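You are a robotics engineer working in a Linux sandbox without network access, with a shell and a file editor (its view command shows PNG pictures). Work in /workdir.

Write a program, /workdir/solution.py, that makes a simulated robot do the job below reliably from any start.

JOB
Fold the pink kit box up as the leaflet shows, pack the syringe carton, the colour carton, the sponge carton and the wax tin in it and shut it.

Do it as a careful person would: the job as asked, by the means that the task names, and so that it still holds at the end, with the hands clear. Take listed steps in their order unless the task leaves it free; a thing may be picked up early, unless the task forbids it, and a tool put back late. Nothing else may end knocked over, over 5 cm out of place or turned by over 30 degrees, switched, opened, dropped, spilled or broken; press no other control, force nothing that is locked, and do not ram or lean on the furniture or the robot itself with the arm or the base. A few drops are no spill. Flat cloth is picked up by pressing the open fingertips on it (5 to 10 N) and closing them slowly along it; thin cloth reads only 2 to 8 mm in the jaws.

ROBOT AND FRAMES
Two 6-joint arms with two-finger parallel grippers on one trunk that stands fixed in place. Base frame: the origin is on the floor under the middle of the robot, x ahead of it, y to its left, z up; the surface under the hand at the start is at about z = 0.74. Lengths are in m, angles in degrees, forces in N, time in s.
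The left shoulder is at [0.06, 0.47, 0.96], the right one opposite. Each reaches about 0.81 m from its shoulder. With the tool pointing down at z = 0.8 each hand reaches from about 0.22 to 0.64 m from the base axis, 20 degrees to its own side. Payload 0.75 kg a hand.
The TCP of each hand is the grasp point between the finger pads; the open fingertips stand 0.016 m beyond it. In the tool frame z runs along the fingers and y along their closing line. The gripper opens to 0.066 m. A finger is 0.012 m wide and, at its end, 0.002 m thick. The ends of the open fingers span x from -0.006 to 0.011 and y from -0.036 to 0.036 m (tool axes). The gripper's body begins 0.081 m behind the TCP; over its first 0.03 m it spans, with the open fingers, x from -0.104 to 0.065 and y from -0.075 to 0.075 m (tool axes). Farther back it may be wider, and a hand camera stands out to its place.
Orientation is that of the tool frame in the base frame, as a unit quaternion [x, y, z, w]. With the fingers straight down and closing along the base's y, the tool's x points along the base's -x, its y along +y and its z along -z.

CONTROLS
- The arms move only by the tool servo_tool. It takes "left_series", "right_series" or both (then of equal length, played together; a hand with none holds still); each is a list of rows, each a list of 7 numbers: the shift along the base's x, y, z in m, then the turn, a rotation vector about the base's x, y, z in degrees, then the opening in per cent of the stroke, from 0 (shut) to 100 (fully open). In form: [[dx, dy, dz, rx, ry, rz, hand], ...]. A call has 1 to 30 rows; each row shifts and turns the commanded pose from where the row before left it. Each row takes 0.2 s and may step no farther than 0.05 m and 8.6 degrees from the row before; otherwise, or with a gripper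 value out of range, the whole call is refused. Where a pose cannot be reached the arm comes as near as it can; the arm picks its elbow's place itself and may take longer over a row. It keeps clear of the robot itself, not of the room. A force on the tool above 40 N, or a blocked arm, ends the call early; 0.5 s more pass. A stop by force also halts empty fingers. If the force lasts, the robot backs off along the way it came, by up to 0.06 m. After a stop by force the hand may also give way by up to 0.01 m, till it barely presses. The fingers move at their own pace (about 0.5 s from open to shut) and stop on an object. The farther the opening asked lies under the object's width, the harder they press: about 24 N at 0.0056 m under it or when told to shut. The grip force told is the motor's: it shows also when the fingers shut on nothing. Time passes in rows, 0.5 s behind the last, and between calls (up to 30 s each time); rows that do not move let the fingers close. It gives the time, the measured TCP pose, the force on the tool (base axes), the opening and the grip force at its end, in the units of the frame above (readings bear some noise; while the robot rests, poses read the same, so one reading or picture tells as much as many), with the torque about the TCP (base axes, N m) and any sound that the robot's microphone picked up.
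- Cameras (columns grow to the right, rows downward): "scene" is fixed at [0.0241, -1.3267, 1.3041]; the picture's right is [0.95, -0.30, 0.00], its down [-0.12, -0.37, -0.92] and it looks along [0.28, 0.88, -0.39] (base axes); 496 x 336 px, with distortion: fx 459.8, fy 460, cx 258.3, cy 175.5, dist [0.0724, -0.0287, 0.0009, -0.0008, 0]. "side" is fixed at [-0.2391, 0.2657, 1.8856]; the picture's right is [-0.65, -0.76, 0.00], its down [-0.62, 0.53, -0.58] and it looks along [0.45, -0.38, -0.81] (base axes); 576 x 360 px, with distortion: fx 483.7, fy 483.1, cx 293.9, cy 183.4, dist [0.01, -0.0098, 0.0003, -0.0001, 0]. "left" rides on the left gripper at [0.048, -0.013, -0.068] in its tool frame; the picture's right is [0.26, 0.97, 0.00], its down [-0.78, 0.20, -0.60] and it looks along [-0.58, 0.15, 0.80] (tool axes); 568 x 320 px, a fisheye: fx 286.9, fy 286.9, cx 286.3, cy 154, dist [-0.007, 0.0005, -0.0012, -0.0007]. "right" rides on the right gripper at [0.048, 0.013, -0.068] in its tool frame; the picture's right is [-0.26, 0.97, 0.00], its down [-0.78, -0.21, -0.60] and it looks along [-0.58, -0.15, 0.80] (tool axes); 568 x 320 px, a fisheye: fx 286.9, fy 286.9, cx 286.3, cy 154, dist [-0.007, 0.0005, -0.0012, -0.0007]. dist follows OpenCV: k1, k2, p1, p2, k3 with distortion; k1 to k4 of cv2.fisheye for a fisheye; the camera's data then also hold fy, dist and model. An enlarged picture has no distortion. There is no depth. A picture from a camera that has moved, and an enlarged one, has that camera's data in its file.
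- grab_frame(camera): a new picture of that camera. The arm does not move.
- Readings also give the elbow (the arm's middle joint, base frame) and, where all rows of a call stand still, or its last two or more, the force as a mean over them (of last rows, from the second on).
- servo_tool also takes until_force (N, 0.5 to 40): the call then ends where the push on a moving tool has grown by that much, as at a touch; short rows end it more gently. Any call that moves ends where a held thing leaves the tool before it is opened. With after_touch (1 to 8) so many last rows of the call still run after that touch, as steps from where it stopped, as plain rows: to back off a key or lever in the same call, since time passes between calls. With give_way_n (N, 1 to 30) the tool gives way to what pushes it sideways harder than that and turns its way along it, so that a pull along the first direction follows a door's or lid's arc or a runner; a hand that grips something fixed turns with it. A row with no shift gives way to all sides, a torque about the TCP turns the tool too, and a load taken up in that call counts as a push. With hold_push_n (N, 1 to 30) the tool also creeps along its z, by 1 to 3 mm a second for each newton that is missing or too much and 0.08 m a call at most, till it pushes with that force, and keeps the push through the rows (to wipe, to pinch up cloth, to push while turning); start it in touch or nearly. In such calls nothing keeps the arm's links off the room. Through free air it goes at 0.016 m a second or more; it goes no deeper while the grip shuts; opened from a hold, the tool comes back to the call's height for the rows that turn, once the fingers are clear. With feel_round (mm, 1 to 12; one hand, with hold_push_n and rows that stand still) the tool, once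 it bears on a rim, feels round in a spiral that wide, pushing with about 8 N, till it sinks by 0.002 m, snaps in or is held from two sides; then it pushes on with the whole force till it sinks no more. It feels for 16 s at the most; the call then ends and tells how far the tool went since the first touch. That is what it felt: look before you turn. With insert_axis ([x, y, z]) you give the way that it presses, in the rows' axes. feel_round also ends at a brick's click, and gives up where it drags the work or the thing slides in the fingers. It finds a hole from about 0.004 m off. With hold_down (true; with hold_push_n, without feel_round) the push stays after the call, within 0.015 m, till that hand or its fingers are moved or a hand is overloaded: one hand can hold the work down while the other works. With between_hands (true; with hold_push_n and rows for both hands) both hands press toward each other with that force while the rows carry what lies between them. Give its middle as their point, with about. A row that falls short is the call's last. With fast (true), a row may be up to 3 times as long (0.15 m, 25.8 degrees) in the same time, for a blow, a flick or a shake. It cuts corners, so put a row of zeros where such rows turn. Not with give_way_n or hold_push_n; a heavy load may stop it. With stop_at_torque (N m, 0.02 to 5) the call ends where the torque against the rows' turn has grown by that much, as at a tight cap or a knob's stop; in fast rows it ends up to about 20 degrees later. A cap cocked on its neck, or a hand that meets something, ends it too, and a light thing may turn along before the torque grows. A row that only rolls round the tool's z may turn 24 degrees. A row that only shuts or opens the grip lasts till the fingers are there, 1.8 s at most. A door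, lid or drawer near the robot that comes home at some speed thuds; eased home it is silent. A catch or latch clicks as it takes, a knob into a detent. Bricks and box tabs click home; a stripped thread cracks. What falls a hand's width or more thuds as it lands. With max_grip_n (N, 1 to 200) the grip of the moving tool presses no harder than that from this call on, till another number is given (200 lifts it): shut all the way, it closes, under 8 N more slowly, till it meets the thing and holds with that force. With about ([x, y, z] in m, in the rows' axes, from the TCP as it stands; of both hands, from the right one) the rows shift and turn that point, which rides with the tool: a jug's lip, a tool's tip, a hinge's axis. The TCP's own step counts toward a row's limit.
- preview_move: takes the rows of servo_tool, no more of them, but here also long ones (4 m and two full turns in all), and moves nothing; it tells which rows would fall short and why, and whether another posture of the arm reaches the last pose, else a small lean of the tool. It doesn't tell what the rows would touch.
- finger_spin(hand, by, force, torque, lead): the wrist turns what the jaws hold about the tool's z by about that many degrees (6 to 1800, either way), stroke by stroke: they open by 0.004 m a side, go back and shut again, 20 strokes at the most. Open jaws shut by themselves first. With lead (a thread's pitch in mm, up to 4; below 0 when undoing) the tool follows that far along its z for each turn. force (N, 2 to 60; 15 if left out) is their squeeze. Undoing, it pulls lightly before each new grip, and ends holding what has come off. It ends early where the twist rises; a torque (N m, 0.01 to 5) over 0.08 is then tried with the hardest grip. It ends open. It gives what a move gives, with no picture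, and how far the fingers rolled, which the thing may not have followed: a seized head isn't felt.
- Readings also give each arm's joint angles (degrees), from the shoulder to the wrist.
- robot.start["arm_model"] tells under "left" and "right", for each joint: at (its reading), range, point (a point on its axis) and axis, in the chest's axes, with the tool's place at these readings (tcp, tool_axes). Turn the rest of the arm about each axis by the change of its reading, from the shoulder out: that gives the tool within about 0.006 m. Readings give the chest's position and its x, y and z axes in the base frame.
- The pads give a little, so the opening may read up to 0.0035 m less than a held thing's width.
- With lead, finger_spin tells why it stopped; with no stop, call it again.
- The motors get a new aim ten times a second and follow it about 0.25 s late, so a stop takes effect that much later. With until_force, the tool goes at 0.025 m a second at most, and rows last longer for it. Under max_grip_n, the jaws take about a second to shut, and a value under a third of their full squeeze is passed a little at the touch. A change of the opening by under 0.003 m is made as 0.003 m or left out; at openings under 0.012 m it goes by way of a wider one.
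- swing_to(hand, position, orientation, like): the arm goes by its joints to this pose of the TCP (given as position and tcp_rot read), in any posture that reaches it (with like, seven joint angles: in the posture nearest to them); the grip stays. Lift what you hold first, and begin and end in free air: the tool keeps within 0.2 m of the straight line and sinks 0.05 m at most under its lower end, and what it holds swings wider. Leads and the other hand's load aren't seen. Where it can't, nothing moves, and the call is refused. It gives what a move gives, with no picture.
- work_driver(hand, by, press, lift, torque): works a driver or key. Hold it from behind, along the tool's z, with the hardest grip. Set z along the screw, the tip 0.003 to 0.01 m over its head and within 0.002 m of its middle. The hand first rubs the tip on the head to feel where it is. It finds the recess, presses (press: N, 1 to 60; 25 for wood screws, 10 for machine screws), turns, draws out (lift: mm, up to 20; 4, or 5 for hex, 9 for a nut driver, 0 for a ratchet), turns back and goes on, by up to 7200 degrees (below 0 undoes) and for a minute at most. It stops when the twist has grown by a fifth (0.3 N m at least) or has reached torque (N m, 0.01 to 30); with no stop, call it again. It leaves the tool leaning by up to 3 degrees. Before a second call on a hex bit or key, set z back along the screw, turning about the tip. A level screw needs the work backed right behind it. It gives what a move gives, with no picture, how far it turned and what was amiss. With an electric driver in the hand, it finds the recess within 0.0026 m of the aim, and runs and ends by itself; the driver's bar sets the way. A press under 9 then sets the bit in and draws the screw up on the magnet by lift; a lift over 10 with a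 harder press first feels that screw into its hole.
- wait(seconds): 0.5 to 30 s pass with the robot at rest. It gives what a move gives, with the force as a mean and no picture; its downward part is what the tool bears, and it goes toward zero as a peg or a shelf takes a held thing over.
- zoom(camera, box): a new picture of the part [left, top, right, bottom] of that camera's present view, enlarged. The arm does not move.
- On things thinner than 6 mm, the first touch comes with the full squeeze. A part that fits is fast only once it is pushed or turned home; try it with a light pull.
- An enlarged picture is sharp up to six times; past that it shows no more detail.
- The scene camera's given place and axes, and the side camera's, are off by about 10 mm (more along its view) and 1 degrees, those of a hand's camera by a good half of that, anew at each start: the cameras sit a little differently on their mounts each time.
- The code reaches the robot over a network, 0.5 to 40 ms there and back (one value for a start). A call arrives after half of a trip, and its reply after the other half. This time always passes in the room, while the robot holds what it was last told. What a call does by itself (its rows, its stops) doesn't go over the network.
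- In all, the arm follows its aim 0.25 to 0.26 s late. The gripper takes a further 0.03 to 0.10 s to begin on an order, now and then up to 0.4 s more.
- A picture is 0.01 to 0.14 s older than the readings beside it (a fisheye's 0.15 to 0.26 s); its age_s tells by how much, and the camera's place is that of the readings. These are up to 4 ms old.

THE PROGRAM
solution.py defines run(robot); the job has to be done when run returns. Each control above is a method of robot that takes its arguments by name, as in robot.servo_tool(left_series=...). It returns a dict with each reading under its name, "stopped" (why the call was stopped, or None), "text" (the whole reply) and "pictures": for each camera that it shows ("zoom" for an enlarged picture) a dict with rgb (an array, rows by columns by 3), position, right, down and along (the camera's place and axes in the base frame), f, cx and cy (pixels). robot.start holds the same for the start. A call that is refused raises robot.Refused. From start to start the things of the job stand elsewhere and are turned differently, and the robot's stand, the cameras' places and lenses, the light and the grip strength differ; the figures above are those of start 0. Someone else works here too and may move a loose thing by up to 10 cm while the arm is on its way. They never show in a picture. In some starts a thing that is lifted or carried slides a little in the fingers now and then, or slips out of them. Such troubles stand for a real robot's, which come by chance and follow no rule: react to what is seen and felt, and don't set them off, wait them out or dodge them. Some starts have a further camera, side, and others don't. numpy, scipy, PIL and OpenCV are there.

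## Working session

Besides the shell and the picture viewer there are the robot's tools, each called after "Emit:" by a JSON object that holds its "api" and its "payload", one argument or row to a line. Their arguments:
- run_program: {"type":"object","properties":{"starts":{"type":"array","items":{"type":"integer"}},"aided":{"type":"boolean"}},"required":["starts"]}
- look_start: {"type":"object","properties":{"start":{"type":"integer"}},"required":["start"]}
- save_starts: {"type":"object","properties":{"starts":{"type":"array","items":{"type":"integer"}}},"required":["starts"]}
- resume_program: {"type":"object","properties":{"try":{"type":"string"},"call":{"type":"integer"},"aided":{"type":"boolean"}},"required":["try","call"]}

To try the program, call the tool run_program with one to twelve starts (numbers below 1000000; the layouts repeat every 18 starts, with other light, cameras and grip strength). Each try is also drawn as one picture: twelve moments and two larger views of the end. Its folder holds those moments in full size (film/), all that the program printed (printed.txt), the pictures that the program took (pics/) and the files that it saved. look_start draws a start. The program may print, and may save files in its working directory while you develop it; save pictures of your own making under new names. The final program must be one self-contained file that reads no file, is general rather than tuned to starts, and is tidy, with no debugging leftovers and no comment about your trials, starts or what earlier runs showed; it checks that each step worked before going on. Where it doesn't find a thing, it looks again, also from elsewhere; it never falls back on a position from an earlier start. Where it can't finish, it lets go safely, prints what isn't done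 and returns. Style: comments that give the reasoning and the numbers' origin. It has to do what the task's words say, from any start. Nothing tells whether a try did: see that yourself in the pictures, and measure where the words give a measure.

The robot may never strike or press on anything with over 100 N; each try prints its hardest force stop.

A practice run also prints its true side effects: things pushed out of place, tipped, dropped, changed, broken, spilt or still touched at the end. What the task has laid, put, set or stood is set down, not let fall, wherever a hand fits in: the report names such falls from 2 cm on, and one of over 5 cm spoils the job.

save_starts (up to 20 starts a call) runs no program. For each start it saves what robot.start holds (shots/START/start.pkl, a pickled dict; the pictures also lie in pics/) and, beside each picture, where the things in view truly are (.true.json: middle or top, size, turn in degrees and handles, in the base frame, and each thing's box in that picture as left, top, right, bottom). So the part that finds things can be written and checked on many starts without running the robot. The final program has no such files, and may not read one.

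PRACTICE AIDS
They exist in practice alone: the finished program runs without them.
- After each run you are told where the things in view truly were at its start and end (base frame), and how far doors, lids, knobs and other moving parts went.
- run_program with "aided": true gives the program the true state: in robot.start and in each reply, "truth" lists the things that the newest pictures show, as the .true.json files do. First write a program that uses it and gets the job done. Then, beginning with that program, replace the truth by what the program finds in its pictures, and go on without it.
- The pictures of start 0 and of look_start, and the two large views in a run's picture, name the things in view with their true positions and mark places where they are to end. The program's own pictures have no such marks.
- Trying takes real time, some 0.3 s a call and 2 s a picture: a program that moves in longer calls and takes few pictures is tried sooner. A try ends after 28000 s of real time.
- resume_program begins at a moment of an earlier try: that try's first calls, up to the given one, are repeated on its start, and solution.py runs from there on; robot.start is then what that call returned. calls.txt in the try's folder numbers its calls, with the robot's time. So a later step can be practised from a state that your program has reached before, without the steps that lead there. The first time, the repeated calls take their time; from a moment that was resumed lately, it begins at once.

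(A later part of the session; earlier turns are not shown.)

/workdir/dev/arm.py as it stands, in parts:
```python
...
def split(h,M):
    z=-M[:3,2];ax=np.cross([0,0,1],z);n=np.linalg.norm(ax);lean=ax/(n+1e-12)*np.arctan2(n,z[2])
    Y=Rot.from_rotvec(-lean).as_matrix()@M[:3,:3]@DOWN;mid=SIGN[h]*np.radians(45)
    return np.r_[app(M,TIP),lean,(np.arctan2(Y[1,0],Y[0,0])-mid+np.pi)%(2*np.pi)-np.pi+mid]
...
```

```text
truly, parts that move: pink kit box right front ear turns from 90 (shut) to 0 (open) degrees: -0 at the start, -27.8 to 144.1 on the way, 89.6 at the end; pink kit box right side turns from 90 (shut) to 0 (open) degrees: 0 at the start, 0 to 147.8 on the way, 90.7 at the end; pink kit box front wall turns from 90 (shut) to 0 (open) degrees: -0 at the start, -0.1 to 91 on the way, 89.4 at the end; pink kit box wall top turns from 90 (shut) to 0 (open) degrees: -0 at the start, -0 to 90.3 on the way, 88.2 at the end; pink kit box inner wall turns from 90 (shut) to 0 (open) degrees: 0 at the start, 0 to 139.5 on the way, 90.9 at the end; pink kit box right back ear turns from 90 (shut) to 0 (open) degrees: 0 at the start, -27.8 to 153.6 on the way, 89.4 at the end; pink kit box back wall turns from 90 (shut) to 0 (open) degrees: -0 at the start, -1 to 90.6 on the way, 87.3 at the end; pink kit box left front ear turns from 90 (shut) to 0 (open) degrees: -0 at the start, -35.6 to 147 on the way, 89.6 at the end
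The box is packed and shut.

start 303: the program ran to its end; ended at 2735 s after 1032 calls; force stops 0; side effects: none; picture: runs/098_start303/film.png
truly, at the start (base frame, m): pink kit box middle [0.462, -0.205, 0.741], turned 165.0 degrees; syringe carton middle [0.554, 0.132, 0.749], turned 100.0 degrees; pink kit box inside top [0.462, -0.206, 0.743], turned 165.0 degrees; colour carton middle [0.346, 0.058, 0.749], turned 123.0 degrees; sponge carton middle [0.225, 0.106, 0.749], turned -139.0 degrees; wax tin middle [0.33, 0.158, 0.749], turned -89.0 degrees; pink kit box right side middle [0.351, -0.175, 0.741], turned to 0.0 degrees (shut 90.0, open 0.0); pink kit box right front ear middle [0.377, -0.076, 0.741], turned to -0.0 degrees (shut 90.0, open 0.0); pink kit box right back ear middle [0.325, -0.271, 0.741], turned to 0.0 degrees (shut 90.0, open 0.0); pink kit box front wall middle [0.488, -0.108, 0.741], turned to -0.0 degrees (shut 90.0, open 0.0); pink kit box wall top middle [0.495, -0.082, 0.741], turned to -0.0 degrees (shut 90.0, open 0.0); pink kit box back wall middle [0.436, -0.302, 0.741], turned to -0.0 degrees (shut 90.0, open 0.0); pink kit box inner wall middle [0.502, -0.056, 0.741], turned to 0.0 degrees (shut 90.0, open 0.0); pink kit box right lid wing middle [0.309, -0.369, 0.741], turned to 0.0 degrees (shut 90.0, open 0.0); pink kit box lid middle [0.411, -0.393, 0.741], turned to 0.0 degrees (shut 90.0, open 0.0); pink kit box left side middle [0.573, -0.235, 0.741], turned to 0.0 degrees (shut 90.0, open 0.0)
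truly, at the end (base frame, m): pink kit box middle [0.355, 0.038, 0.741], turned -180.0 degrees; syringe carton middle [0.359, -0.012, 0.752], turned 0.0 degrees; pink kit box inside top [0.355, 0.037, 0.743], turned -180.0 degrees; colour carton middle [0.356, 0.06, 0.752], turned 90.0 degrees; sponge carton middle [0.409, 0.047, 0.752], turned -91.0 degrees; wax tin middle [0.305, 0.054, 0.752], turned -134.0 degrees; pink kit box wall top middle [0.355, 0.112, 0.789], turned to 87.3 degrees (shut 90.0, open 0.0); pink kit box right front ear middle [0.292, 0.112, 0.765], turned to 89.6 degrees (shut 90.0, open 0.0); pink kit box front wall middle [0.355, 0.115, 0.765], turned to 89.4 degrees (shut 90.0, open 0.0); pink kit box inner wall middle [0.355, 0.108, 0.766], turned to 91.9 degrees (shut 90.0, open 0.0); pink kit box lid flap middle [0.355, 0.104, 0.77], turned to 87.0 degrees (shut 90.0, open 0.0); pink kit box left front ear middle [0.417, 0.112, 0.765], turned to 89.6 degrees (shut 90.0, open 0.0); pink kit box lid middle [0.355, 0.031, 0.789], turned to 92.6 degrees (shut 90.0, open 0.0); pink kit box right lid wing middle [0.269, 0.034, 0.771], turned to 95.1 degrees (shut 90.0, open 0.0); pink kit box right side middle [0.263, 0.038, 0.765], turned to 90.2 degrees (shut 90.0, open 0.0); pink kit box left lid wing middle [0.441, 0.034, 0.771], turned to 94.0 degrees (shut 90.0, open 0.0)
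truly, parts that move: pink kit box right side turns from 90 (shut) to 0 (open) degrees: 0 at the start, 0 to 145.6 on the way, 90.2 at the end; pink kit box right front ear turns from 90 (shut) to 0 (open) degrees: -0 at the start, -26.7 to 154.2 on the way, 89.6 at the end; pink kit box right back ear turns from 90 (shut) to 0 (open) degrees: 0 at the start, -26.6 to 154.5 on the way, 89.4 at the end; pink kit box front wall turns from 90 (shut) to 0 (open) degrees: -0 at the start, -0.1 to 91.2 on the way, 89.4 at the end; pink kit box wall top turns from 90 (shut) to 0 (open) degrees: -0 at the start, -1.4 to 89.5 on the way, 87.3 at the end; pink kit box back wall turns from 90 (shut) to 0 (open) degrees: -0 at the start, -0.9 to 90.5 on the way, 87.3 at the end; pink kit box inner wall turns from 90 (shut) to 0 (open) degrees: 0 at the start, 0 to 133.9 on the way, 91.9 at the end; pink kit box right lid wing turns from 90 (shut) to 0 (open) degrees: 0 at the start, 0 to 159.6 on the way, 95.1 at the end
The box is packed and shut.

start 304: the program ran to its end; ended at 3145 s after 1195 calls; force stops 0; side effects: none; picture: runs/098_start304/film.png
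truly, at the start (base frame, m): pink kit box middle [0.519, -0.245, 0.741], turned -173.0 degrees; syringe carton middle [0.361, 0.03, 0.749], turned -85.0 degrees; pink kit box inside top [0.519, -0.246, 0.743], turned -173.0 degrees; colour carton middle [0.587, 0.065, 0.749], turned -157.0 degrees; sponge carton middle [0.269, -0.155, 0.749], turned 130.0 degrees; wax tin middle [0.245, 0.058, 0.749], turned -98.0 degrees; pink kit box right back ear middle [0.416, -0.357, 0.741], turned to 0.0 degrees (shut 90.0, open 0.0); pink kit box right side middle [0.404, -0.258, 0.741], turned to 0.0 degrees (shut 90.0, open 0.0); pink kit box back wall middle [0.53, -0.344, 0.741], turned to -0.0 degrees (shut 90.0, open 0.0); pink kit box right lid wing middle [0.437, -0.454, 0.741], turned to 0.0 degrees (shut 90.0, open 0.0); pink kit box right front ear middle [0.393, -0.156, 0.741], turned to -0.0 degrees (shut 90.0, open 0.0); pink kit box lid middle [0.541, -0.439, 0.741], turned to 0.0 degrees (shut 90.0, open 0.0); pink kit box front wall middle [0.507, -0.145, 0.741], turned to -0.0 degrees (shut 90.0, open 0.0); pink kit box wall top middle [0.504, -0.118, 0.741], turned to -0.0 degrees (shut 90.0, open 0.0); pink kit box inner wall middle [0.501, -0.092, 0.741], turned to 0.0 degrees (shut 90.0, open 0.0); pink kit box left back ear middle [0.644, -0.331, 0.741], turned to 0.0 degrees (shut 90.0, open 0.0)
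truly, at the end (base frame, m): pink kit box middle [0.365, 0.052, 0.741], turned -175.0 degrees; syringe carton middle [0.373, -0.001, 0.752], turned 5.0 degrees; pink kit box inside top [0.366, 0.05, 0.743], turned -175.0 degrees; colour carton middle [0.367, 0.067, 0.752], turned 95.0 degrees; sponge carton middle [0.418, 0.061, 0.752], turned 94.0 degrees; wax tin middle [0.313, 0.054, 0.752], turned 55.0 degrees; pink kit box wall top middle [0.359, 0.125, 0.789], turned to 88.2 degrees (shut 90.0, open 0.0); pink kit box right front ear middle [0.297, 0.119, 0.765], turned to 89.6 degrees (shut 90.0, open 0.0); pink kit box front wall middle [0.359, 0.128, 0.765], turned to 89.4 degrees (shut 90.0, open 0.0); pink kit box lid flap middle [0.36, 0.117, 0.771], turned to 87.5 degrees (shut 90.0, open 0.0); pink kit box inner wall middle [0.36, 0.121, 0.766], turned to 91.0 degrees (shut 90.0, open 0.0); pink kit box left front ear middle [0.421, 0.13, 0.765], turned to 89.6 degrees (shut 90.0, open 0.0); pink kit box lid middle [0.366, 0.044, 0.789], turned to 91.9 degrees (shut 90.0, open 0.0); pink kit box right lid wing middle [0.281, 0.04, 0.772], turned to 95.1 degrees (shut 90.0, open 0.0); pink kit box right side middle [0.274, 0.044, 0.765], turned to 90.4 degrees (shut 90.0, open 0.0); pink kit box left lid wing middle [0.45, 0.055, 0.772], turned to 96.9 degrees (shut 90.0, open 0.0)
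truly, parts that move: pink kit box right back ear turns from 90 (shut) to 0 (open) degrees: 0 at the start, -22.8 to 152.3 on the way, 89.4 at the end; pink kit box right side turns from 90 (shut) to 0 (open) degrees: 0 at the start, 0 to 145.8 on the way, 90.4 at the end; pink kit box back wall turns from 90 (shut) to 0 (open) degrees: -0 at the start, -0.9 to 90.5 on the way, 87.3 at the end; pink kit box right lid wing turns from 90 (shut) to 0 (open) degrees: 0 at the start, 0 to 159.1 on the way, 95.1 at the end; pink kit box right front ear turns from 90 (shut) to 0 (open) degrees: -0 at the start, -22.4 to 156.4 on the way, 89.6 at the end; pink kit box lid turns from 90 (shut) to 0 (open) degrees: 0 at the start, -0.7 to 91.9 on the way, 91.9 at the end; pink kit box front wall turns from 90 (shut) to 0 (open) degrees: -0 at the start, -0.1 to 91.2 on the way, 89.4 at the end; pink kit box wall top turns from 90 (shut) to 0 (open) degrees: -0 at the start, -2.6 to 90.2 on the way, 88.2 at the end
The box is packed and shut.

start 305: the program ran to its end; ended at 3043 s after 1133 calls; force stops 0; side effects: none; picture: runs/098_start305/film.png
truly, at the start (base frame, m): pink kit box middle [0.359, -0.292, 0.741], turned 159.0 degrees; syringe carton middle [0.407, -0.06, 0.749], turned -14.0 degrees; pink kit box inside top [0.358, -0.294, 0.743], turned 159.0 degrees; colour carton middle [0.477, 0.068, 0.749], turned -64.0 degrees; sponge carton middle [0.277, -0.072, 0.749], turned 48.0 degrees; wax tin middle [0.347, 0.085, 0.749], turned -64.0 degrees; pink kit box left side middle [0.467, -0.333, 0.741], turned to 0.0 degrees (shut 90.0, open 0.0); pink kit box front wall middle [0.395, -0.199, 0.741], turned to -0.0 degrees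 (shut 90.0, open 0.0); pink kit box back wall middle [0.323, -0.386, 0.741], turned to -0.0 degrees (shut 90.0, open 0.0); pink kit box left back ear middle [0.431, -0.426, 0.741], turned to 0.0 degrees (shut 90.0, open 0.0); pink kit box wall top middle [0.404, -0.174, 0.741], turned to -0.0 degrees (shut 90.0, open 0.0); pink kit box left front ear middle [0.503, -0.238, 0.741], turned to -0.0 degrees (shut 90.0, open 0.0); pink kit box right side middle [0.251, -0.251, 0.741], turned to 0.0 degrees (shut 90.0, open 0.0); pink kit box inner wall middle [0.414, -0.149, 0.741], turned to 0.0 degrees (shut 90.0, open 0.0); pink kit box right front ear middle [0.288, -0.156, 0.741], turned to -0.0 degrees (shut 90.0, open 0.0); pink kit box right back ear middle [0.216, -0.345, 0.741], turned to 0.0 degrees (shut 90.0, open 0.0)
truly, at the end (base frame, m): pink kit box middle [0.366, 0.052, 0.741], turned -171.0 degrees; syringe carton middle [0.375, 0.001, 0.752], turned -172.0 degrees; pink kit box inside top [0.367, 0.05, 0.743], turned -171.0 degrees; colour carton middle [0.364, 0.069, 0.752], turned 99.0 degrees; sponge carton middle [0.42, 0.068, 0.752], turned 99.0 degrees; wax tin middle [0.316, 0.057, 0.752], turned -174.0 degrees; pink kit box wall top middle [0.355, 0.124, 0.789], turned to 86.6 degrees (shut 90.0, open 0.0); pink kit box front wall middle [0.355, 0.128, 0.765], turned to 89.4 degrees (shut 90.0, open 0.0); pink kit box right front ear middle [0.294, 0.115, 0.765], turned to 89.6 degrees (shut 90.0, open 0.0); pink kit box inner wall middle [0.356, 0.121, 0.766], turned to 92.5 degrees (shut 90.0, open 0.0); pink kit box lid flap middle [0.357, 0.116, 0.77], turned to 87.2 degrees (shut 90.0, open 0.0); pink kit box left front ear middle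 [0.417, 0.134, 0.765], turned to 89.6 degrees (shut 90.0, open 0.0); pink kit box lid middle [0.368, 0.045, 0.789], turned to 92.3 degrees (shut 90.0, open 0.0); pink kit box right lid wing middle [0.282, 0.035, 0.771], turned to 93.1 degrees (shut 90.0, open 0.0); pink kit box right side middle [0.276, 0.038, 0.765], turned to 90.4 degrees (shut 90.0, open 0.0); pink kit box left lid wing middle [0.452, 0.061, 0.771], turned to 94.8 degrees (shut 90.0, open 0.0)
truly, parts that move: pink kit box left side turns from 90 (shut) to 0 (open) degrees: 0 at the start, 0 to 146.3 on the way, 90.4 at the end; pink kit box front wall turns from 90 (shut) to 0 (open) degrees: -0 at the start, -0.1 to 91.1 on the way, 89.4 at the end; pink kit box back wall turns from 90 (shut) to 0 (open) degrees: -0 at the start, -0.9 to 90.5 on the way, 87.3 at the end; pink kit box left back ear turns from 90 (shut) to 0 (open) degrees: 0 at the start, -24.2 to 155.1 on the way, 89.4 at the end; pink kit box wall top turns from 90 (shut) to 0 (open) degrees: -0 at the start, -0 to 88.9 on the way, 86.6 at the end; pink kit box left front ear turns from 90 (shut) to 0 (open) degrees: -0 at the start, -23.7 to 149.6 on the way, 89.6 at the end; pink kit box right side turns from 90 (shut) to 0 (open) degrees: 0 at the start, 0 to 147.7 on the way, 90.4 at the end; pink kit box inner wall turns from 90 (shut) to 0 (open) degrees: 0 at the start, -0.1 to 139.4 on the way, 92.5 at the end
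The box is packed and shut.

start 306: the program ran to its end; ended at 2998 s after 1141 calls; force stops 0; side effects: none; picture: runs/098_start306/film.png
truly, at the start (base frame, m): pink kit box middle [0.414, -0.265, 0.741], turned 159.0 degrees; syringe carton middle [0.275, 0.139, 0.749], turned 4.0 degrees; pink kit box inside top [0.413, -0.266, 0.743], turned 159.0 degrees; colour carton middle [0.263, -0.035, 0.749], turned 113.0 degrees; sponge carton middle [0.529, -0.023, 0.749], turned -40.0 degrees; wax tin middle [0.409, -0.023, 0.749], turned 118.0 degrees; pink kit box back wall middle [0.378, -0.359, 0.741], turned to -0.0 degrees (shut 90.0, open 0.0); pink kit box left side middle [0.521, -0.306, 0.741], turned to 0.0 degrees (shut 90.0, open 0.0); pink kit box left back ear middle [0.486, -0.399, 0.741], turned to 0.0 degrees (shut 90.0, open 0.0); pink kit box front wall middle [0.45, -0.171, 0.741], turned to -0.0 degrees (shut 90.0, open 0.0); pink kit box right side middle [0.306, -0.224, 0.741], turned to 0.0 degrees (shut 90.0, open 0.0); pink kit box left front ear middle [0.558, -0.21, 0.741], turned to -0.0 degrees (shut 90.0, open 0.0); pink kit box wall top middle [0.459, -0.146, 0.741], turned to -0.0 degrees (shut 90.0, open 0.0); pink kit box right back ear middle [0.271, -0.317, 0.741], turned to 0.0 degrees (shut 90.0, open 0.0); pink kit box lid middle [0.344, -0.447, 0.741], turned to 0.0 degrees (shut 90.0, open 0.0); pink kit box left lid wing middle [0.441, -0.488, 0.741], turned to 0.0 degrees (shut 90.0, open 0.0)
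truly, at the end (base frame, m): pink kit box middle [0.414, 0.055, 0.741], turned -170.0 degrees; pink kit box inside top [0.414, 0.054, 0.743], turned -170.0 degrees; colour carton middle [0.413, 0.074, 0.752], turned 100.0 degrees; wax tin middle [0.36, 0.06, 0.752], turned -68.0 degrees; pink kit box wall top middle [0.402, 0.128, 0.789], turned to 88.3 degrees (shut 90.0, open 0.0); pink kit box right front ear middle [0.34, 0.117, 0.765], turned to 89.6 degrees (shut 90.0, open 0.0); pink kit box front wall middle [0.401, 0.131, 0.765], turned to 89.4 degrees (shut 90.0, open 0.0); pink kit box lid flap middle [0.403, 0.12, 0.77], turned to 87.2 degrees (shut 90.0, open 0.0); pink kit box inner wall middle [0.402, 0.124, 0.766], turned to 90.8 degrees (shut 90.0, open 0.0); pink kit box left front ear middle [0.463, 0.138, 0.765], turned to 89.6 degrees (shut 90.0, open 0.0); pink kit box lid middle [0.415, 0.048, 0.789], turned to 92.3 degrees (shut 90.0, open 0.0); pink kit box right lid wing middle [0.33, 0.037, 0.771], turned to 93.6 degrees (shut 90.0, open 0.0); pink kit box right side middle [0.324, 0.04, 0.765], turned to 90.2 degrees (shut 90.0, open 0.0); pink kit box left lid wing middle [0.5, 0.066, 0.771], turned to 92.5 degrees (shut 90.0, open 0.0); pink kit box left side middle [0.504, 0.071, 0.765], turned to 90.2 degrees (shut 90.0, open 0.0); pink kit box right back ear middle [0.362, -0.028, 0.765], turned to 89.4 degrees (shut 90.0, open 0.0)
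truly, parts that move: pink kit box back wall turns from 90 (shut) to 0 (open) degrees: -0 at the start, -0.7 to 90.6 on the way, 87.3 at the end; pink kit box left side turns from 90 (shut) to 0 (open) degrees: 0 at the start, 0 to 147.6 on the way, 90.2 at the end; pink kit box left back ear turns from 90 (shut) to 0 (open) degrees: 0 at the start, -27.8 to 154.1 on the way, 89.4 at the end; pink kit box front wall turns from 90 (shut) to 0 (open) degrees: -0 at the start, -0.1 to 91.2 on the way, 89.4 at the end; pink kit box right side turns from 90 (shut) to 0 (open) degrees: 0 at the start, 0 to 146.7 on the way, 90.2 at the end; pink kit box left front ear turns from 90 (shut) to 0 (open) degrees: -0 at the start, -27.4 to 147.8 on the way, 89.6 at the end; pink kit box wall top turns from 90 (shut) to 0 (open) degrees: -0 at the start, -0 to 90.3 on the way, 88.3 at the end; pink kit box right back ear turns from 90 (shut) to 0 (open) degrees: 0 at the start, -25.4 to 153.9 on the way, 89.4 at the end
The box is packed and shut.

start 307: the program ran to its end; ended at 2940 s after 1097 calls; force stops 0; side effects: none; picture: runs/098_start307/film.png
truly, at the start (base frame, m): pink kit box middle [0.383, -0.199, 0.741], turned -178.0 degrees; syringe carton middle [0.306, 0.266, 0.749], turned 0.0 degrees; pink kit box inside top [0.383, -0.2, 0.743], turned -178.0 degrees; colour carton middle [0.409, 0.081, 0.749], turned 114.0 degrees; sponge carton middle [0.525, 0.162, 0.749], turned -103.0 degrees; wax tin middle [0.258, 0.032, 0.749], turned -32.0 degrees; pink kit box wall top middle [0.379, -0.072, 0.741], turned to -0.0 degrees (shut 90.0, open 0.0); pink kit box front wall middle [0.38, -0.099, 0.741], turned to -0.0 degrees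 (shut 90.0, open 0.0); pink kit box inner wall middle [0.378, -0.045, 0.741], turned to 0.0 degrees (shut 90.0, open 0.0); pink kit box right front ear middle [0.265, -0.1, 0.741], turned to -0.0 degrees (shut 90.0, open 0.0); pink kit box right side middle [0.268, -0.202, 0.741], turned to 0.0 degrees (shut 90.0, open 0.0); pink kit box left front ear middle [0.495, -0.093, 0.741], turned to -0.0 degrees (shut 90.0, open 0.0); pink kit box left side middle [0.498, -0.195, 0.741], turned to 0.0 degrees (shut 90.0, open 0.0); pink kit box back wall middle [0.386, -0.299, 0.741], turned to -0.0 degrees (shut 90.0, open 0.0); pink kit box right back ear middle [0.271, -0.302, 0.741], turned to 0.0 degrees (shut 90.0, open 0.0); pink kit box left back ear middle [0.501, -0.295, 0.741], turned to 0.0 degrees (shut 90.0, open 0.0)
truly, at the end (base frame, m): pink kit box middle [0.354, 0.048, 0.741], turned -176.0 degrees; syringe carton middle [0.359, -0.002, 0.752], turned 4.0 degrees; pink kit box inside top [0.354, 0.046, 0.743], turned -176.0 degrees; colour carton middle [0.353, 0.063, 0.752], turned -86.0 degrees; sponge carton middle [0.401, 0.059, 0.752], turned 94.0 degrees; wax tin middle [0.304, 0.056, 0.752], turned -41.0 degrees; pink kit box wall top middle [0.349, 0.122, 0.789], turned to 88.6 degrees (shut 90.0, open 0.0); pink kit box front wall middle [0.349, 0.125, 0.765], turned to 89.4 degrees (shut 90.0, open 0.0); pink kit box right front ear middle [0.287, 0.117, 0.765], turned to 89.6 degrees (shut 90.0, open 0.0); pink kit box lid flap middle [0.349, 0.113, 0.771], turned to 87.6 degrees (shut 90.0, open 0.0); pink kit box inner wall middle [0.349, 0.118, 0.766], turned to 90.5 degrees (shut 90.0, open 0.0); pink kit box left front ear middle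 [0.411, 0.125, 0.765], turned to 89.6 degrees (shut 90.0, open 0.0); pink kit box lid middle [0.354, 0.041, 0.79], turned to 91.9 degrees (shut 90.0, open 0.0); pink kit box right lid wing middle [0.269, 0.039, 0.772], turned to 95.3 degrees (shut 90.0, open 0.0); pink kit box right side middle [0.263, 0.042, 0.765], turned to 90.7 degrees (shut 90.0, open 0.0); pink kit box left lid wing middle [0.438, 0.05, 0.772], turned to 98.1 degrees (shut 90.0, open 0.0)
truly, parts that move: pink kit box wall top turns from 90 (shut) to 0 (open) degrees: -0 at the start, -0 to 90.7 on the way, 88.6 at the end; pink kit box front wall turns from 90 (shut) to 0 (open) degrees: -0 at the start, -0.1 to 90.7 on the way, 89.4 at the end; pink kit box inner wall turns from 90 (shut) to 0 (open) degrees: 0 at the start, 0 to 138.9 on the way, 90.5 at the end; pink kit box right front ear turns from 90 (shut) to 0 (open) degrees: -0 at the start, -27.9 to 150.6 on the way, 89.6 at the end; pink kit box right side turns from 90 (shut) to 0 (open) degrees: 0 at the start, 0 to 146.4 on the way, 90.7 at the end; pink kit box left front ear turns from 90 (shut) to 0 (open) degrees: -0 at the start, -50.5 to 148 on the way, 89.6 at the end; pink kit box left side turns from 90 (shut) to 0 (open) degrees: 0 at the start, 0 to 152.4 on the way, 90.9 at the end; pink kit box back wall turns from 90 (shut) to 0 (open) degrees: -0 at the start, -0.9 to 90.6 on the way, 87.3 at the end
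survey: the left arm was stopped: it fell short
The box is packed and shut.

start 308: the program ran to its end; ended at 3053 s after 1138 calls; force stops 0; side effects: none; picture: runs/098_start308/film.png
truly, at the start (base frame, m): pink kit box middle [0.343, -0.167, 0.741], turned -150.0 degrees; syringe carton middle [0.519, 0.047, 0.749], turned -4.0 degrees; pink kit box inside top [0.343, -0.168, 0.743], turned -150.0 degrees; colour carton middle [0.516, 0.186, 0.749], turned -10.0 degrees; sponge carton middle [0.302, 0.185, 0.749], turned 41.0 degrees; wax tin middle [0.332, 0.087, 0.749], turned 174.0 degrees; pink kit box left front ear middle [0.39, -0.02, 0.741], turned to -0.0 degrees (shut 90.0, open 0.0); pink kit box front wall middle [0.292, -0.08, 0.741], turned to -0.0 degrees (shut 90.0, open 0.0); pink kit box wall top middle [0.278, -0.057, 0.741], turned to -0.0 degrees (shut 90.0, open 0.0); pink kit box inner wall middle [0.265, -0.034, 0.741], turned to 0.0 degrees (shut 90.0, open 0.0); pink kit box right front ear middle [0.191, -0.137, 0.741], turned to -0.0 degrees (shut 90.0, open 0.0); pink kit box right side middle [0.243, -0.225, 0.741], turned to 0.0 degrees (shut 90.0, open 0.0); pink kit box left side middle [0.442, -0.108, 0.741], turned to 0.0 degrees (shut 90.0, open 0.0); pink kit box back wall middle [0.393, -0.253, 0.741], turned to -0.0 degrees (shut 90.0, open 0.0); pink kit box right back ear middle [0.294, -0.311, 0.741], turned to 0.0 degrees (shut 90.0, open 0.0); pink kit box left back ear middle [0.492, -0.195, 0.741], turned to 0.0 degrees (shut 90.0, open 0.0)
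truly, at the end (base frame, m): pink kit box middle [0.362, 0.045, 0.741], turned -171.0 degrees; syringe carton middle [0.366, -0.005, 0.752], turned -171.0 degrees; pink kit box inside top [0.362, 0.043, 0.743], turned -171.0 degrees; colour carton middle [0.358, 0.063, 0.752], turned 99.0 degrees; sponge carton middle [0.412, 0.063, 0.752], turned 98.0 degrees; wax tin middle [0.308, 0.05, 0.752], turned 166.0 degrees; pink kit box wall top middle [0.351, 0.118, 0.789], turned to 87.0 degrees (shut 90.0, open 0.0); pink kit box front wall middle [0.351, 0.121, 0.765], turned to 89.4 degrees (shut 90.0, open 0.0); pink kit box right front ear middle [0.29, 0.108, 0.765], turned to 89.6 degrees (shut 90.0, open 0.0); pink kit box lid flap middle [0.352, 0.109, 0.771], turned to 87.5 degrees (shut 90.0, open 0.0); pink kit box inner wall middle [0.352, 0.114, 0.766], turned to 92.1 degrees (shut 90.0, open 0.0); pink kit box left front ear middle [0.413, 0.127, 0.765], turned to 89.6 degrees (shut 90.0, open 0.0); pink kit box lid middle [0.363, 0.038, 0.789], turned to 92.0 degrees (shut 90.0, open 0.0); pink kit box right lid wing middle [0.278, 0.028, 0.772], turned to 95.0 degrees (shut 90.0, open 0.0); pink kit box right side middle [0.272, 0.031, 0.765], turned to 90.4 degrees (shut 90.0, open 0.0); pink kit box left lid wing middle [0.447, 0.054, 0.772], turned to 94.3 degrees (shut 90.0, open 0.0)
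truly, parts that move: pink kit box left front ear turns from 90 (shut) to 0 (open) degrees: -0 at the start, -21 to 148.3 on the way, 89.6 at the end; pink kit box front wall turns from 90 (shut) to 0 (open) degrees: -0 at the start, -0.1 to 92.5 on the way, 89.4 at the end; pink kit box wall top turns from 90 (shut) to 0 (open) degrees: -0 at the start, -0.7 to 89.2 on the way, 87 at the end; pink kit box inner wall turns from 90 (shut) to 0 (open) degrees: 0 at the start, 0 to 138.8 on the way, 92.1 at the end; pink kit box right front ear turns from 90 (shut) to 0 (open) degrees: -0 at the start, -24.8 to 154.6 on the way, 89.6 at the end; pink kit box right side turns from 90 (shut) to 0 (open) degrees: 0 at the start, 0 to 146.7 on the way, 90.4 at the end; pink kit box left side turns from 90 (shut) to 0 (open) degrees: 0 at the start, 0 to 143.6 on the way, 90.3 at the end; pink kit box back wall turns from 90 (shut) to 0 (open) degrees: -0 at the start, -0.9 to 90.5 on the way, 87.3 at the end
The box is packed and shut.

start 309: the program ran to its end; ended at 2673 s after 998 calls; force stops 0; side effects: none; picture: runs/098_start309/film.png
truly, at the start (base frame, m): pink kit box middle [0.436, -0.136, 0.741], turned 171.0 degrees; syringe carton middle [0.522, 0.236, 0.749], turned -140.0 degrees; pink kit box inside top [0.436, -0.138, 0.743], turned 171.0 degrees; colour carton middle [0.411, 0.23, 0.749], turned 2.0 degrees; sponge carton middle [0.37, 0.134, 0.749], turned 133.0 degrees; wax tin middle [0.267, 0.235, 0.749], turned 0.0 degrees; pink kit box right side middle [0.323, -0.119, 0.741], turned to 0.0 degrees (shut 90.0, open 0.0); pink kit box right front ear middle [0.338, -0.018, 0.741], turned to -0.0 degrees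 (shut 90.0, open 0.0); pink kit box inner wall middle [0.46, 0.015, 0.741], turned to 0.0 degrees (shut 90.0, open 0.0); pink kit box right back ear middle [0.307, -0.217, 0.741], turned to 0.0 degrees (shut 90.0, open 0.0); pink kit box wall top middle [0.456, -0.011, 0.741], turned to -0.0 degrees (shut 90.0, open 0.0); pink kit box front wall middle [0.452, -0.037, 0.741], turned to -0.0 degrees (shut 90.0, open 0.0); pink kit box back wall middle [0.421, -0.236, 0.741], turned to -0.0 degrees (shut 90.0, open 0.0); pink kit box right lid wing middle [0.302, -0.316, 0.741], turned to 0.0 degrees (shut 90.0, open 0.0); pink kit box lid middle [0.406, -0.329, 0.741], turned to 0.0 degrees (shut 90.0, open 0.0); pink kit box left side middle [0.55, -0.154, 0.741], turned to 0.0 degrees (shut 90.0, open 0.0)
truly, at the end (base frame, m): pink kit box middle [0.348, 0.049, 0.741], turned -179.0 degrees; syringe carton middle [0.351, -0.001, 0.752], turned -179.0 degrees; pink kit box inside top [0.348, 0.047, 0.743], turned -179.0 degrees; colour carton middle [0.347, 0.062, 0.752], turned -90.0 degrees; sponge carton middle [0.397, 0.058, 0.752], turned -90.0 degrees; wax tin middle [0.298, 0.059, 0.752], turned -14.0 degrees; pink kit box wall top middle [0.347, 0.122, 0.789], turned to 88.6 degrees (shut 90.0, open 0.0); pink kit box front wall middle [0.346, 0.126, 0.765], turned to 89.4 degrees (shut 90.0, open 0.0); pink kit box inner wall middle [0.347, 0.118, 0.766], turned to 90.5 degrees (shut 90.0, open 0.0); pink kit box lid flap middle [0.347, 0.114, 0.769], turned to 86.9 degrees (shut 90.0, open 0.0); pink kit box left front ear middle [0.409, 0.123, 0.765], turned to 89.6 degrees (shut 90.0, open 0.0); pink kit box lid middle [0.348, 0.042, 0.788], turned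 to 92.7 degrees (shut 90.0, open 0.0); pink kit box right lid wing middle [0.263, 0.043, 0.771], turned to 94.6 degrees (shut 90.0, open 0.0); pink kit box right side middle [0.257, 0.047, 0.765], turned to 90.6 degrees (shut 90.0, open 0.0); pink kit box left lid wing middle [0.434, 0.046, 0.771], turned to 94.4 degrees (shut 90.0, open 0.0); pink kit box left side middle [0.439, 0.051, 0.765], turned to 90.6 degrees (shut 90.0, open 0.0)
truly, parts that move: pink kit box right side turns from 90 (shut) to 0 (open) degrees: 0 at the start, 0 to 146.8 on the way, 90.6 at the end; pink kit box right front ear turns from 90 (shut) to 0 (open) degrees: -0 at the start, -25.3 to 153.3 on the way, 89.6 at the end; pink kit box inner wall turns from 90 (shut) to 0 (open) degrees: 0 at the start, 0 to 138 on the way, 90.5 at the end; pink kit box right back ear turns from 90 (shut) to 0 (open) degrees: 0 at the start, -25.8 to 156 on the way, 89.4 at the end; pink kit box wall top turns from 90 (shut) to 0 (open) degrees: -0 at the start, -0 to 90.8 on the way, 88.6 at the end; pink kit box front wall turns from 90 (shut) to 0 (open) degrees: -0 at the start, -0.1 to 91.3 on the way, 89.4 at the end; pink kit box back wall turns from 90 (shut) to 0 (open) degrees: -0 at the start, -0.6 to 90.6 on the way, 87.3 at the end; pink kit box right lid wing turns from 90 (shut) to 0 (open) degrees: 0 at the start, 0 to 158.6 on the way, 94.6 at the end
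The box is packed and shut.

start 310: the program ran to its end; ended at 2980 s after 1108 calls; force stops 0; side effects: none; picture: runs/098_start310/film.png
truly, at the start (base frame, m): pink kit box middle [0.4, -0.085, 0.741], turned 175.0 degrees; syringe carton middle [0.437, 0.173, 0.749], turned -162.0 degrees; pink kit box inside top [0.4, -0.087, 0.743], turned 175.0 degrees; colour carton middle [0.324, 0.275, 0.749], turned -94.0 degrees; sponge carton middle [0.541, 0.097, 0.749], turned -90.0 degrees; wax tin middle [0.625, 0.196, 0.749], turned 97.0 degrees; pink kit box right side middle [0.285, -0.075, 0.741], turned to 0.0 degrees (shut 90.0, open 0.0); pink kit box back wall middle [0.391, -0.185, 0.741], turned to -0.0 degrees (shut 90.0, open 0.0); pink kit box right back ear middle [0.277, -0.174, 0.741], turned to 0.0 degrees (shut 90.0, open 0.0); pink kit box front wall middle [0.409, 0.014, 0.741], turned to -0.0 degrees (shut 90.0, open 0.0); pink kit box right front ear middle [0.295, 0.027, 0.741], turned to -0.0 degrees (shut 90.0, open 0.0); pink kit box wall top middle [0.412, 0.041, 0.741], turned to -0.0 degrees (shut 90.0, open 0.0); pink kit box left side middle [0.515, -0.096, 0.741], turned to 0.0 degrees (shut 90.0, open 0.0); pink kit box inner wall middle [0.414, 0.068, 0.741], turned to 0.0 degrees (shut 90.0, open 0.0); pink kit box lid middle [0.383, -0.28, 0.741], turned to 0.0 degrees (shut 90.0, open 0.0); pink kit box right lid wing middle [0.278, -0.274, 0.741], turned to 0.0 degrees (shut 90.0, open 0.0)
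truly, at the end (base frame, m): pink kit box middle [0.364, 0.047, 0.741], turned -175.0 degrees; syringe carton middle [0.368, -0.003, 0.752], turned -175.0 degrees; pink kit box inside top [0.364, 0.046, 0.743], turned -175.0 degrees; colour carton middle [0.363, 0.066, 0.752], turned 95.0 degrees; sponge carton middle [0.413, 0.061, 0.752], turned -86.0 degrees; wax tin middle [0.313, 0.053, 0.752], turned -51.0 degrees; pink kit box wall top middle [0.358, 0.121, 0.789], turned to 87.3 degrees (shut 90.0, open 0.0); pink kit box front wall middle [0.358, 0.124, 0.765], turned to 89.4 degrees (shut 90.0, open 0.0); pink kit box right front ear middle [0.296, 0.115, 0.765], turned to 89.6 degrees (shut 90.0, open 0.0); pink kit box lid flap middle [0.359, 0.112, 0.771], turned to 87.5 degrees (shut 90.0, open 0.0); pink kit box inner wall middle [0.358, 0.117, 0.766], turned to 91.8 degrees (shut 90.0, open 0.0); pink kit box left front ear middle [0.42, 0.126, 0.765], turned to 89.6 degrees (shut 90.0, open 0.0); pink kit box lid middle [0.365, 0.04, 0.789], turned to 91.9 degrees (shut 90.0, open 0.0); pink kit box right lid wing middle [0.279, 0.036, 0.772], turned to 95.1 degrees (shut 90.0, open 0.0); pink kit box right side middle [0.273, 0.04, 0.765], turned to 90.5 degrees (shut 90.0, open 0.0); pink kit box left lid wing middle [0.449, 0.051, 0.772], turned to 95.9 degrees (shut 90.0, open 0.0)
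truly, parts that move: pink kit box right side turns from 90 (shut) to 0 (open) degrees: 0 at the start, 0 to 147.5 on the way, 90.5 at the end; pink kit box back wall turns from 90 (shut) to 0 (open) degrees: -0 at the start, -0.9 to 90.5 on the way, 87.3 at the end; pink kit box right back ear turns from 90 (shut) to 0 (open) degrees: 0 at the start, -27.8 to 157.5 on the way, 89.4 at the end; pink kit box front wall turns from 90 (shut) to 0 (open) degrees: -0 at the start, -0.1 to 90.8 on the way, 89.4 at the end; pink kit box right front ear turns from 90 (shut) to 0 (open) degrees: -0 at the start, -27.3 to 149.1 on the way, 89.6 at the end; pink kit box wall top turns from 90 (shut) to 0 (open) degrees: -0 at the start, -0.9 to 89.5 on the way, 87.3 at the end; pink kit box left side turns from 90 (shut) to 0 (open) degrees: 0 at the start, 0 to 148 on the way, 90.6 at the end; pink kit box inner wall turns from 90 (shut) to 0 (open) degrees: 0 at the start, -0.1 to 138.7 on the way, 91.8 at the end
The box is packed and shut.

start 311: the program ran to its end; ended at 3263 s after 1187 calls; force stops 2, the hardest at 42 N; side effects: none; picture: runs/098_start311/film.png
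truly, at the start (base frame, m): pink kit box middle [0.352, -0.11, 0.741], turned 172.0 degrees; syringe carton middle [0.505, 0.079, 0.749], turned -15.0 degrees; pink kit box inside top [0.351, -0.112, 0.743], turned 172.0 degrees; colour carton middle [0.57, 0.313, 0.749], turned 44.0 degrees; sponge carton middle [0.475, 0.195, 0.749], turned 152.0 degrees; wax tin middle [0.378, 0.189, 0.749], turned 168.0 degrees; pink kit box front wall middle [0.366, -0.011, 0.741], turned to -0.0 degrees (shut 90.0, open 0.0); pink kit box wall top middle [0.37, 0.015, 0.741], turned to -0.0 degrees (shut 90.0, open 0.0); pink kit box right side middle [0.238, -0.093, 0.741], turned to 0.0 degrees (shut 90.0, open 0.0); pink kit box inner wall middle [0.374, 0.042, 0.741], turned to 0.0 degrees (shut 90.0, open 0.0); pink kit box back wall middle [0.337, -0.21, 0.741], turned to -0.0 degrees (shut 90.0, open 0.0); pink kit box left side middle [0.465, -0.127, 0.741], turned to 0.0 degrees (shut 90.0, open 0.0); pink kit box right front ear middle [0.253, 0.008, 0.741], turned to -0.0 degrees (shut 90.0, open 0.0); pink kit box left front ear middle [0.48, -0.026, 0.741], turned to -0.0 degrees (shut 90.0, open 0.0); pink kit box right back ear middle [0.223, -0.192, 0.741], turned to 0.0 degrees (shut 90.0, open 0.0); pink kit box left back ear middle [0.451, -0.226, 0.741], turned to 0.0 degrees (shut 90.0, open 0.0)
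truly, at the end (base frame, m): pink kit box middle [0.359, 0.035, 0.741], turned 179.0 degrees; syringe carton middle [0.363, -0.017, 0.752], turned 179.0 degrees; pink kit box inside top [0.359, 0.033, 0.743], turned 179.0 degrees; colour carton middle [0.359, 0.056, 0.752], turned -91.0 degrees; sponge carton middle [0.407, 0.042, 0.752], turned -91.0 degrees; wax tin middle [0.306, 0.048, 0.752], turned 152.0 degrees; pink kit box wall top middle [0.36, 0.108, 0.789], turned to 89.7 degrees (shut 90.0, open 0.0); pink kit box right front ear middle [0.298, 0.109, 0.765], turned to 89.6 degrees (shut 90.0, open 0.0); pink kit box front wall middle [0.36, 0.111, 0.765], turned to 89.4 degrees (shut 90.0, open 0.0); pink kit box lid flap middle [0.36, 0.1, 0.774], turned to 88.3 degrees (shut 90.0, open 0.0); pink kit box inner wall middle [0.36, 0.104, 0.765], turned to 89.4 degrees (shut 90.0, open 0.0); pink kit box left front ear middle [0.422, 0.107, 0.765], turned to 89.6 degrees (shut 90.0, open 0.0); pink kit box lid middle [0.359, 0.027, 0.791], turned to 90.9 degrees (shut 90.0, open 0.0); pink kit box right lid wing middle [0.274, 0.032, 0.773], turned to 94.5 degrees (shut 90.0, open 0.0); pink kit box right side middle [0.268, 0.036, 0.765], turned to 90.3 degrees (shut 90.0, open 0.0); pink kit box left lid wing middle [0.445, 0.03, 0.773], turned to 92.7 degrees (shut 90.0, open 0.0)
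truly, parts that move: pink kit box front wall turns from 90 (shut) to 0 (open) degrees: -0 at the start, -0.1 to 90.9 on the way, 89.4 at the end; pink kit box wall top turns from 90 (shut) to 0 (open) degrees: -0 at the start, -0.7 to 91.7 on the way, 89.7 at the end; pink kit box right side turns from 90 (shut) to 0 (open) degrees: 0 at the start, 0 to 146.8 on the way, 90.3 at the end; pink kit box inner wall turns from 90 (shut) to 0 (open) degrees: 0 at the start, -0.1 to 139.1 on the way, 89.4 at the end; pink kit box back wall turns from 90 (shut) to 0 (open) degrees: -0 at the start, -1.3 to 90.6 on the way, 87.2 at the end; pink kit box left side turns from 90 (shut) to 0 (open) degrees: 0 at the start, 0 to 146.2 on the way, 90.3 at the end; pink kit box right front ear turns from 90 (shut) to 0 (open) degrees: -0 at the start, -25 to 152.4 on the way, 89.6 at the end; pink kit box left front ear turns from 90 (shut) to 0 (open) degrees: -0 at the start, -23.4 to 148.2 on the way, 89.6 at the end
The box is packed and shut.
```

View /workdir/runs/098_start306/film.png

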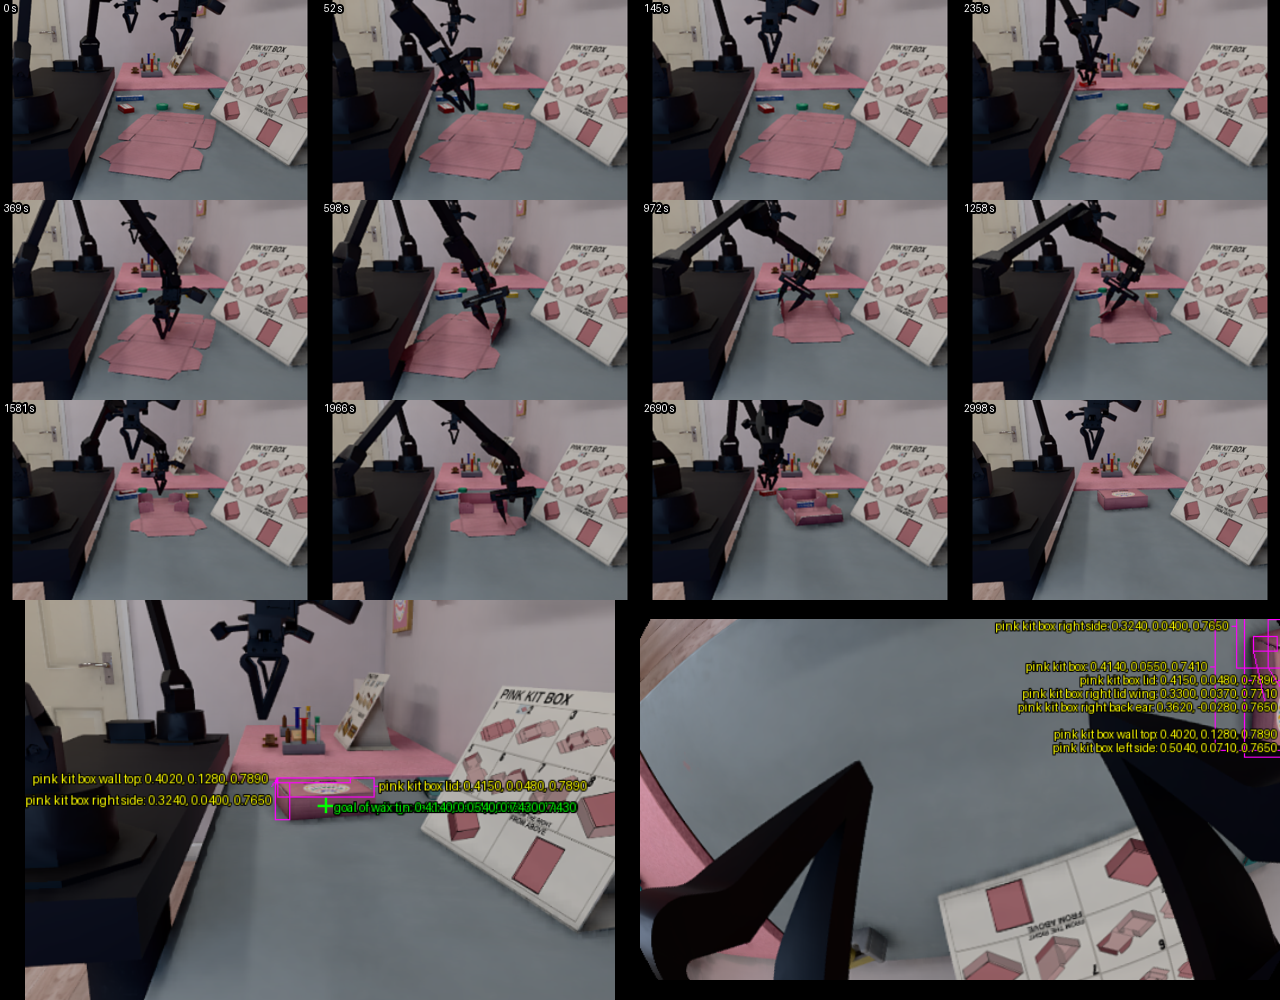

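View /workdir/runs/098_start311/film.png

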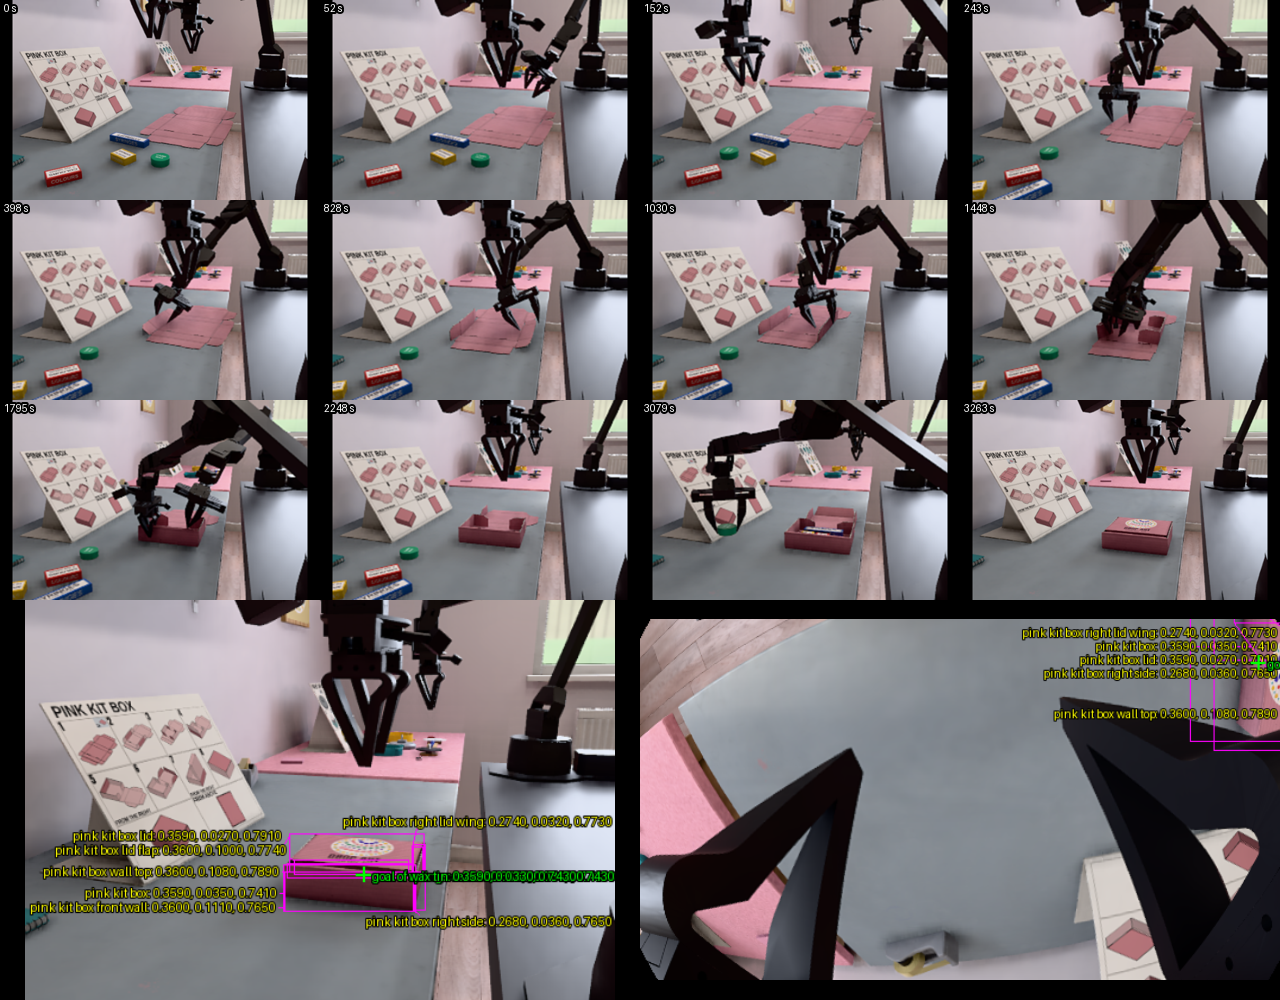

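```bash
cd /workdir; ls runs/098_start311 runs/098_start311/film; ls runs/098_start311/pics | wc -l; ls runs/098_start311/pics | tail -6; head -3 runs/098_start311/calls.txt | cut -c1-300; grep -n -i -E "stop|force" runs/098_start311/calls.txt | grep -v -i "until" | head -10 | cut -c1-260; for d in runs/098_*; do echo $d $(cat $d/printed.txt | tr '\n' '|'); done; cmp solution.py dev/final_2.py && echo same
```

```text
runs/098_start311:
calls.txt
film
film.png
pics
printed.txt
solution.py

runs/098_start311/film:
00_0s.png
01_52s.png
02_152s.png
03_243s.png
04_398s.png
05_828s.png
06_1030s.png
07_1448s.png
08_1795s.png
09_2248s.png
10_3079s.png
11_3263s.png
370
985_left.json
985_left.png
995_left.json
995_left.png
997_left.json
997_left.png
1 2.3 s servo_tool
2 5.9 s servo_tool
3 7.2 s servo_tool
runs/098_start300 The box is packed and shut.|
runs/098_start301 The box is packed and shut.|
runs/098_start302 The box is packed and shut.|
runs/098_start303 The box is packed and shut.|
runs/098_start304 The box is packed and shut.|
runs/098_start305 The box is packed and shut.|
runs/098_start306 The box is packed and shut.|
runs/098_start307 survey: the left arm was stopped: it fell short|The box is packed and shut.|
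runs/098_start308 The box is packed and shut.|
runs/098_start309 The box is packed and shut.|
runs/098_start310 The box is packed and shut.|
runs/098_start311 The box is packed and shut.|
same
```

```bash
cd /workdir; cat > /tmp/m.py <<'EOF'
import cv2, glob, os, numpy as np
tiles=[]; ends=[]
for d in sorted(glob.glob('/workdir/runs/098_*')):
    fs=sorted(glob.glob(d+'/pics/*_left.png')+glob.glob(d+'/pics/*_right.png'), key=lambda f:int(os.path.basename(f).split('_')[0]))
    best=None
    for f in fs[-14:]:
        im=cv2.imread(f); h,s,v=cv2.split(cv2.cvtColor(im,cv2.COLOR_BGR2HSV))
        ms=[(h>100)&(h<125)&(s>140)&(v>45),(h>18)&(h<35)&(s>140)&(v>70),(h>60)&(h<92)&(s>130)&(v>45)]
        sc=min(m.sum() for m in ms)
        if sc>25:
            c=np.array([np.median(np.argwhere(m),0) for m in ms])
            if np.ptp(c,axis=0).max()<190: best=(f,c.mean(0))
    if best is None: print(d,'none'); tiles.append(np.zeros((240,320,3),np.uint8)); continue
    f,c=best; im=cv2.imread(f); y=int(np.clip(c[0]-120,0,80)); x=int(np.clip(c[1]-160,0,248))
    t=im[y:y+240,x:x+320].copy(); cv2.putText(t,d[-3:]+' '+os.path.basename(f)[:-4],(4,16),0,0.55,(255,255,255),2); tiles.append(t)
    e=cv2.resize(cv2.imread(sorted(glob.glob(d+'/film/*.png'))[-1]),(320,216),interpolation=cv2.INTER_AREA); cv2.putText(e,d[-3:],(4,16),0,0.55,(255,255,255),2); ends.append(e)
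cv2.imwrite('/workdir/v/packed.png',np.vstack([np.hstack(tiles[i:i+4]) for i in range(0,12,4)]))
if len(ends)==12: cv2.imwrite('/workdir/v/ends.png',np.vstack([np.hstack(ends[i:i+4]) for i in range(0,12,4)]))
EOF
python3 /tmp/m.py
```

```text
(no output)
```

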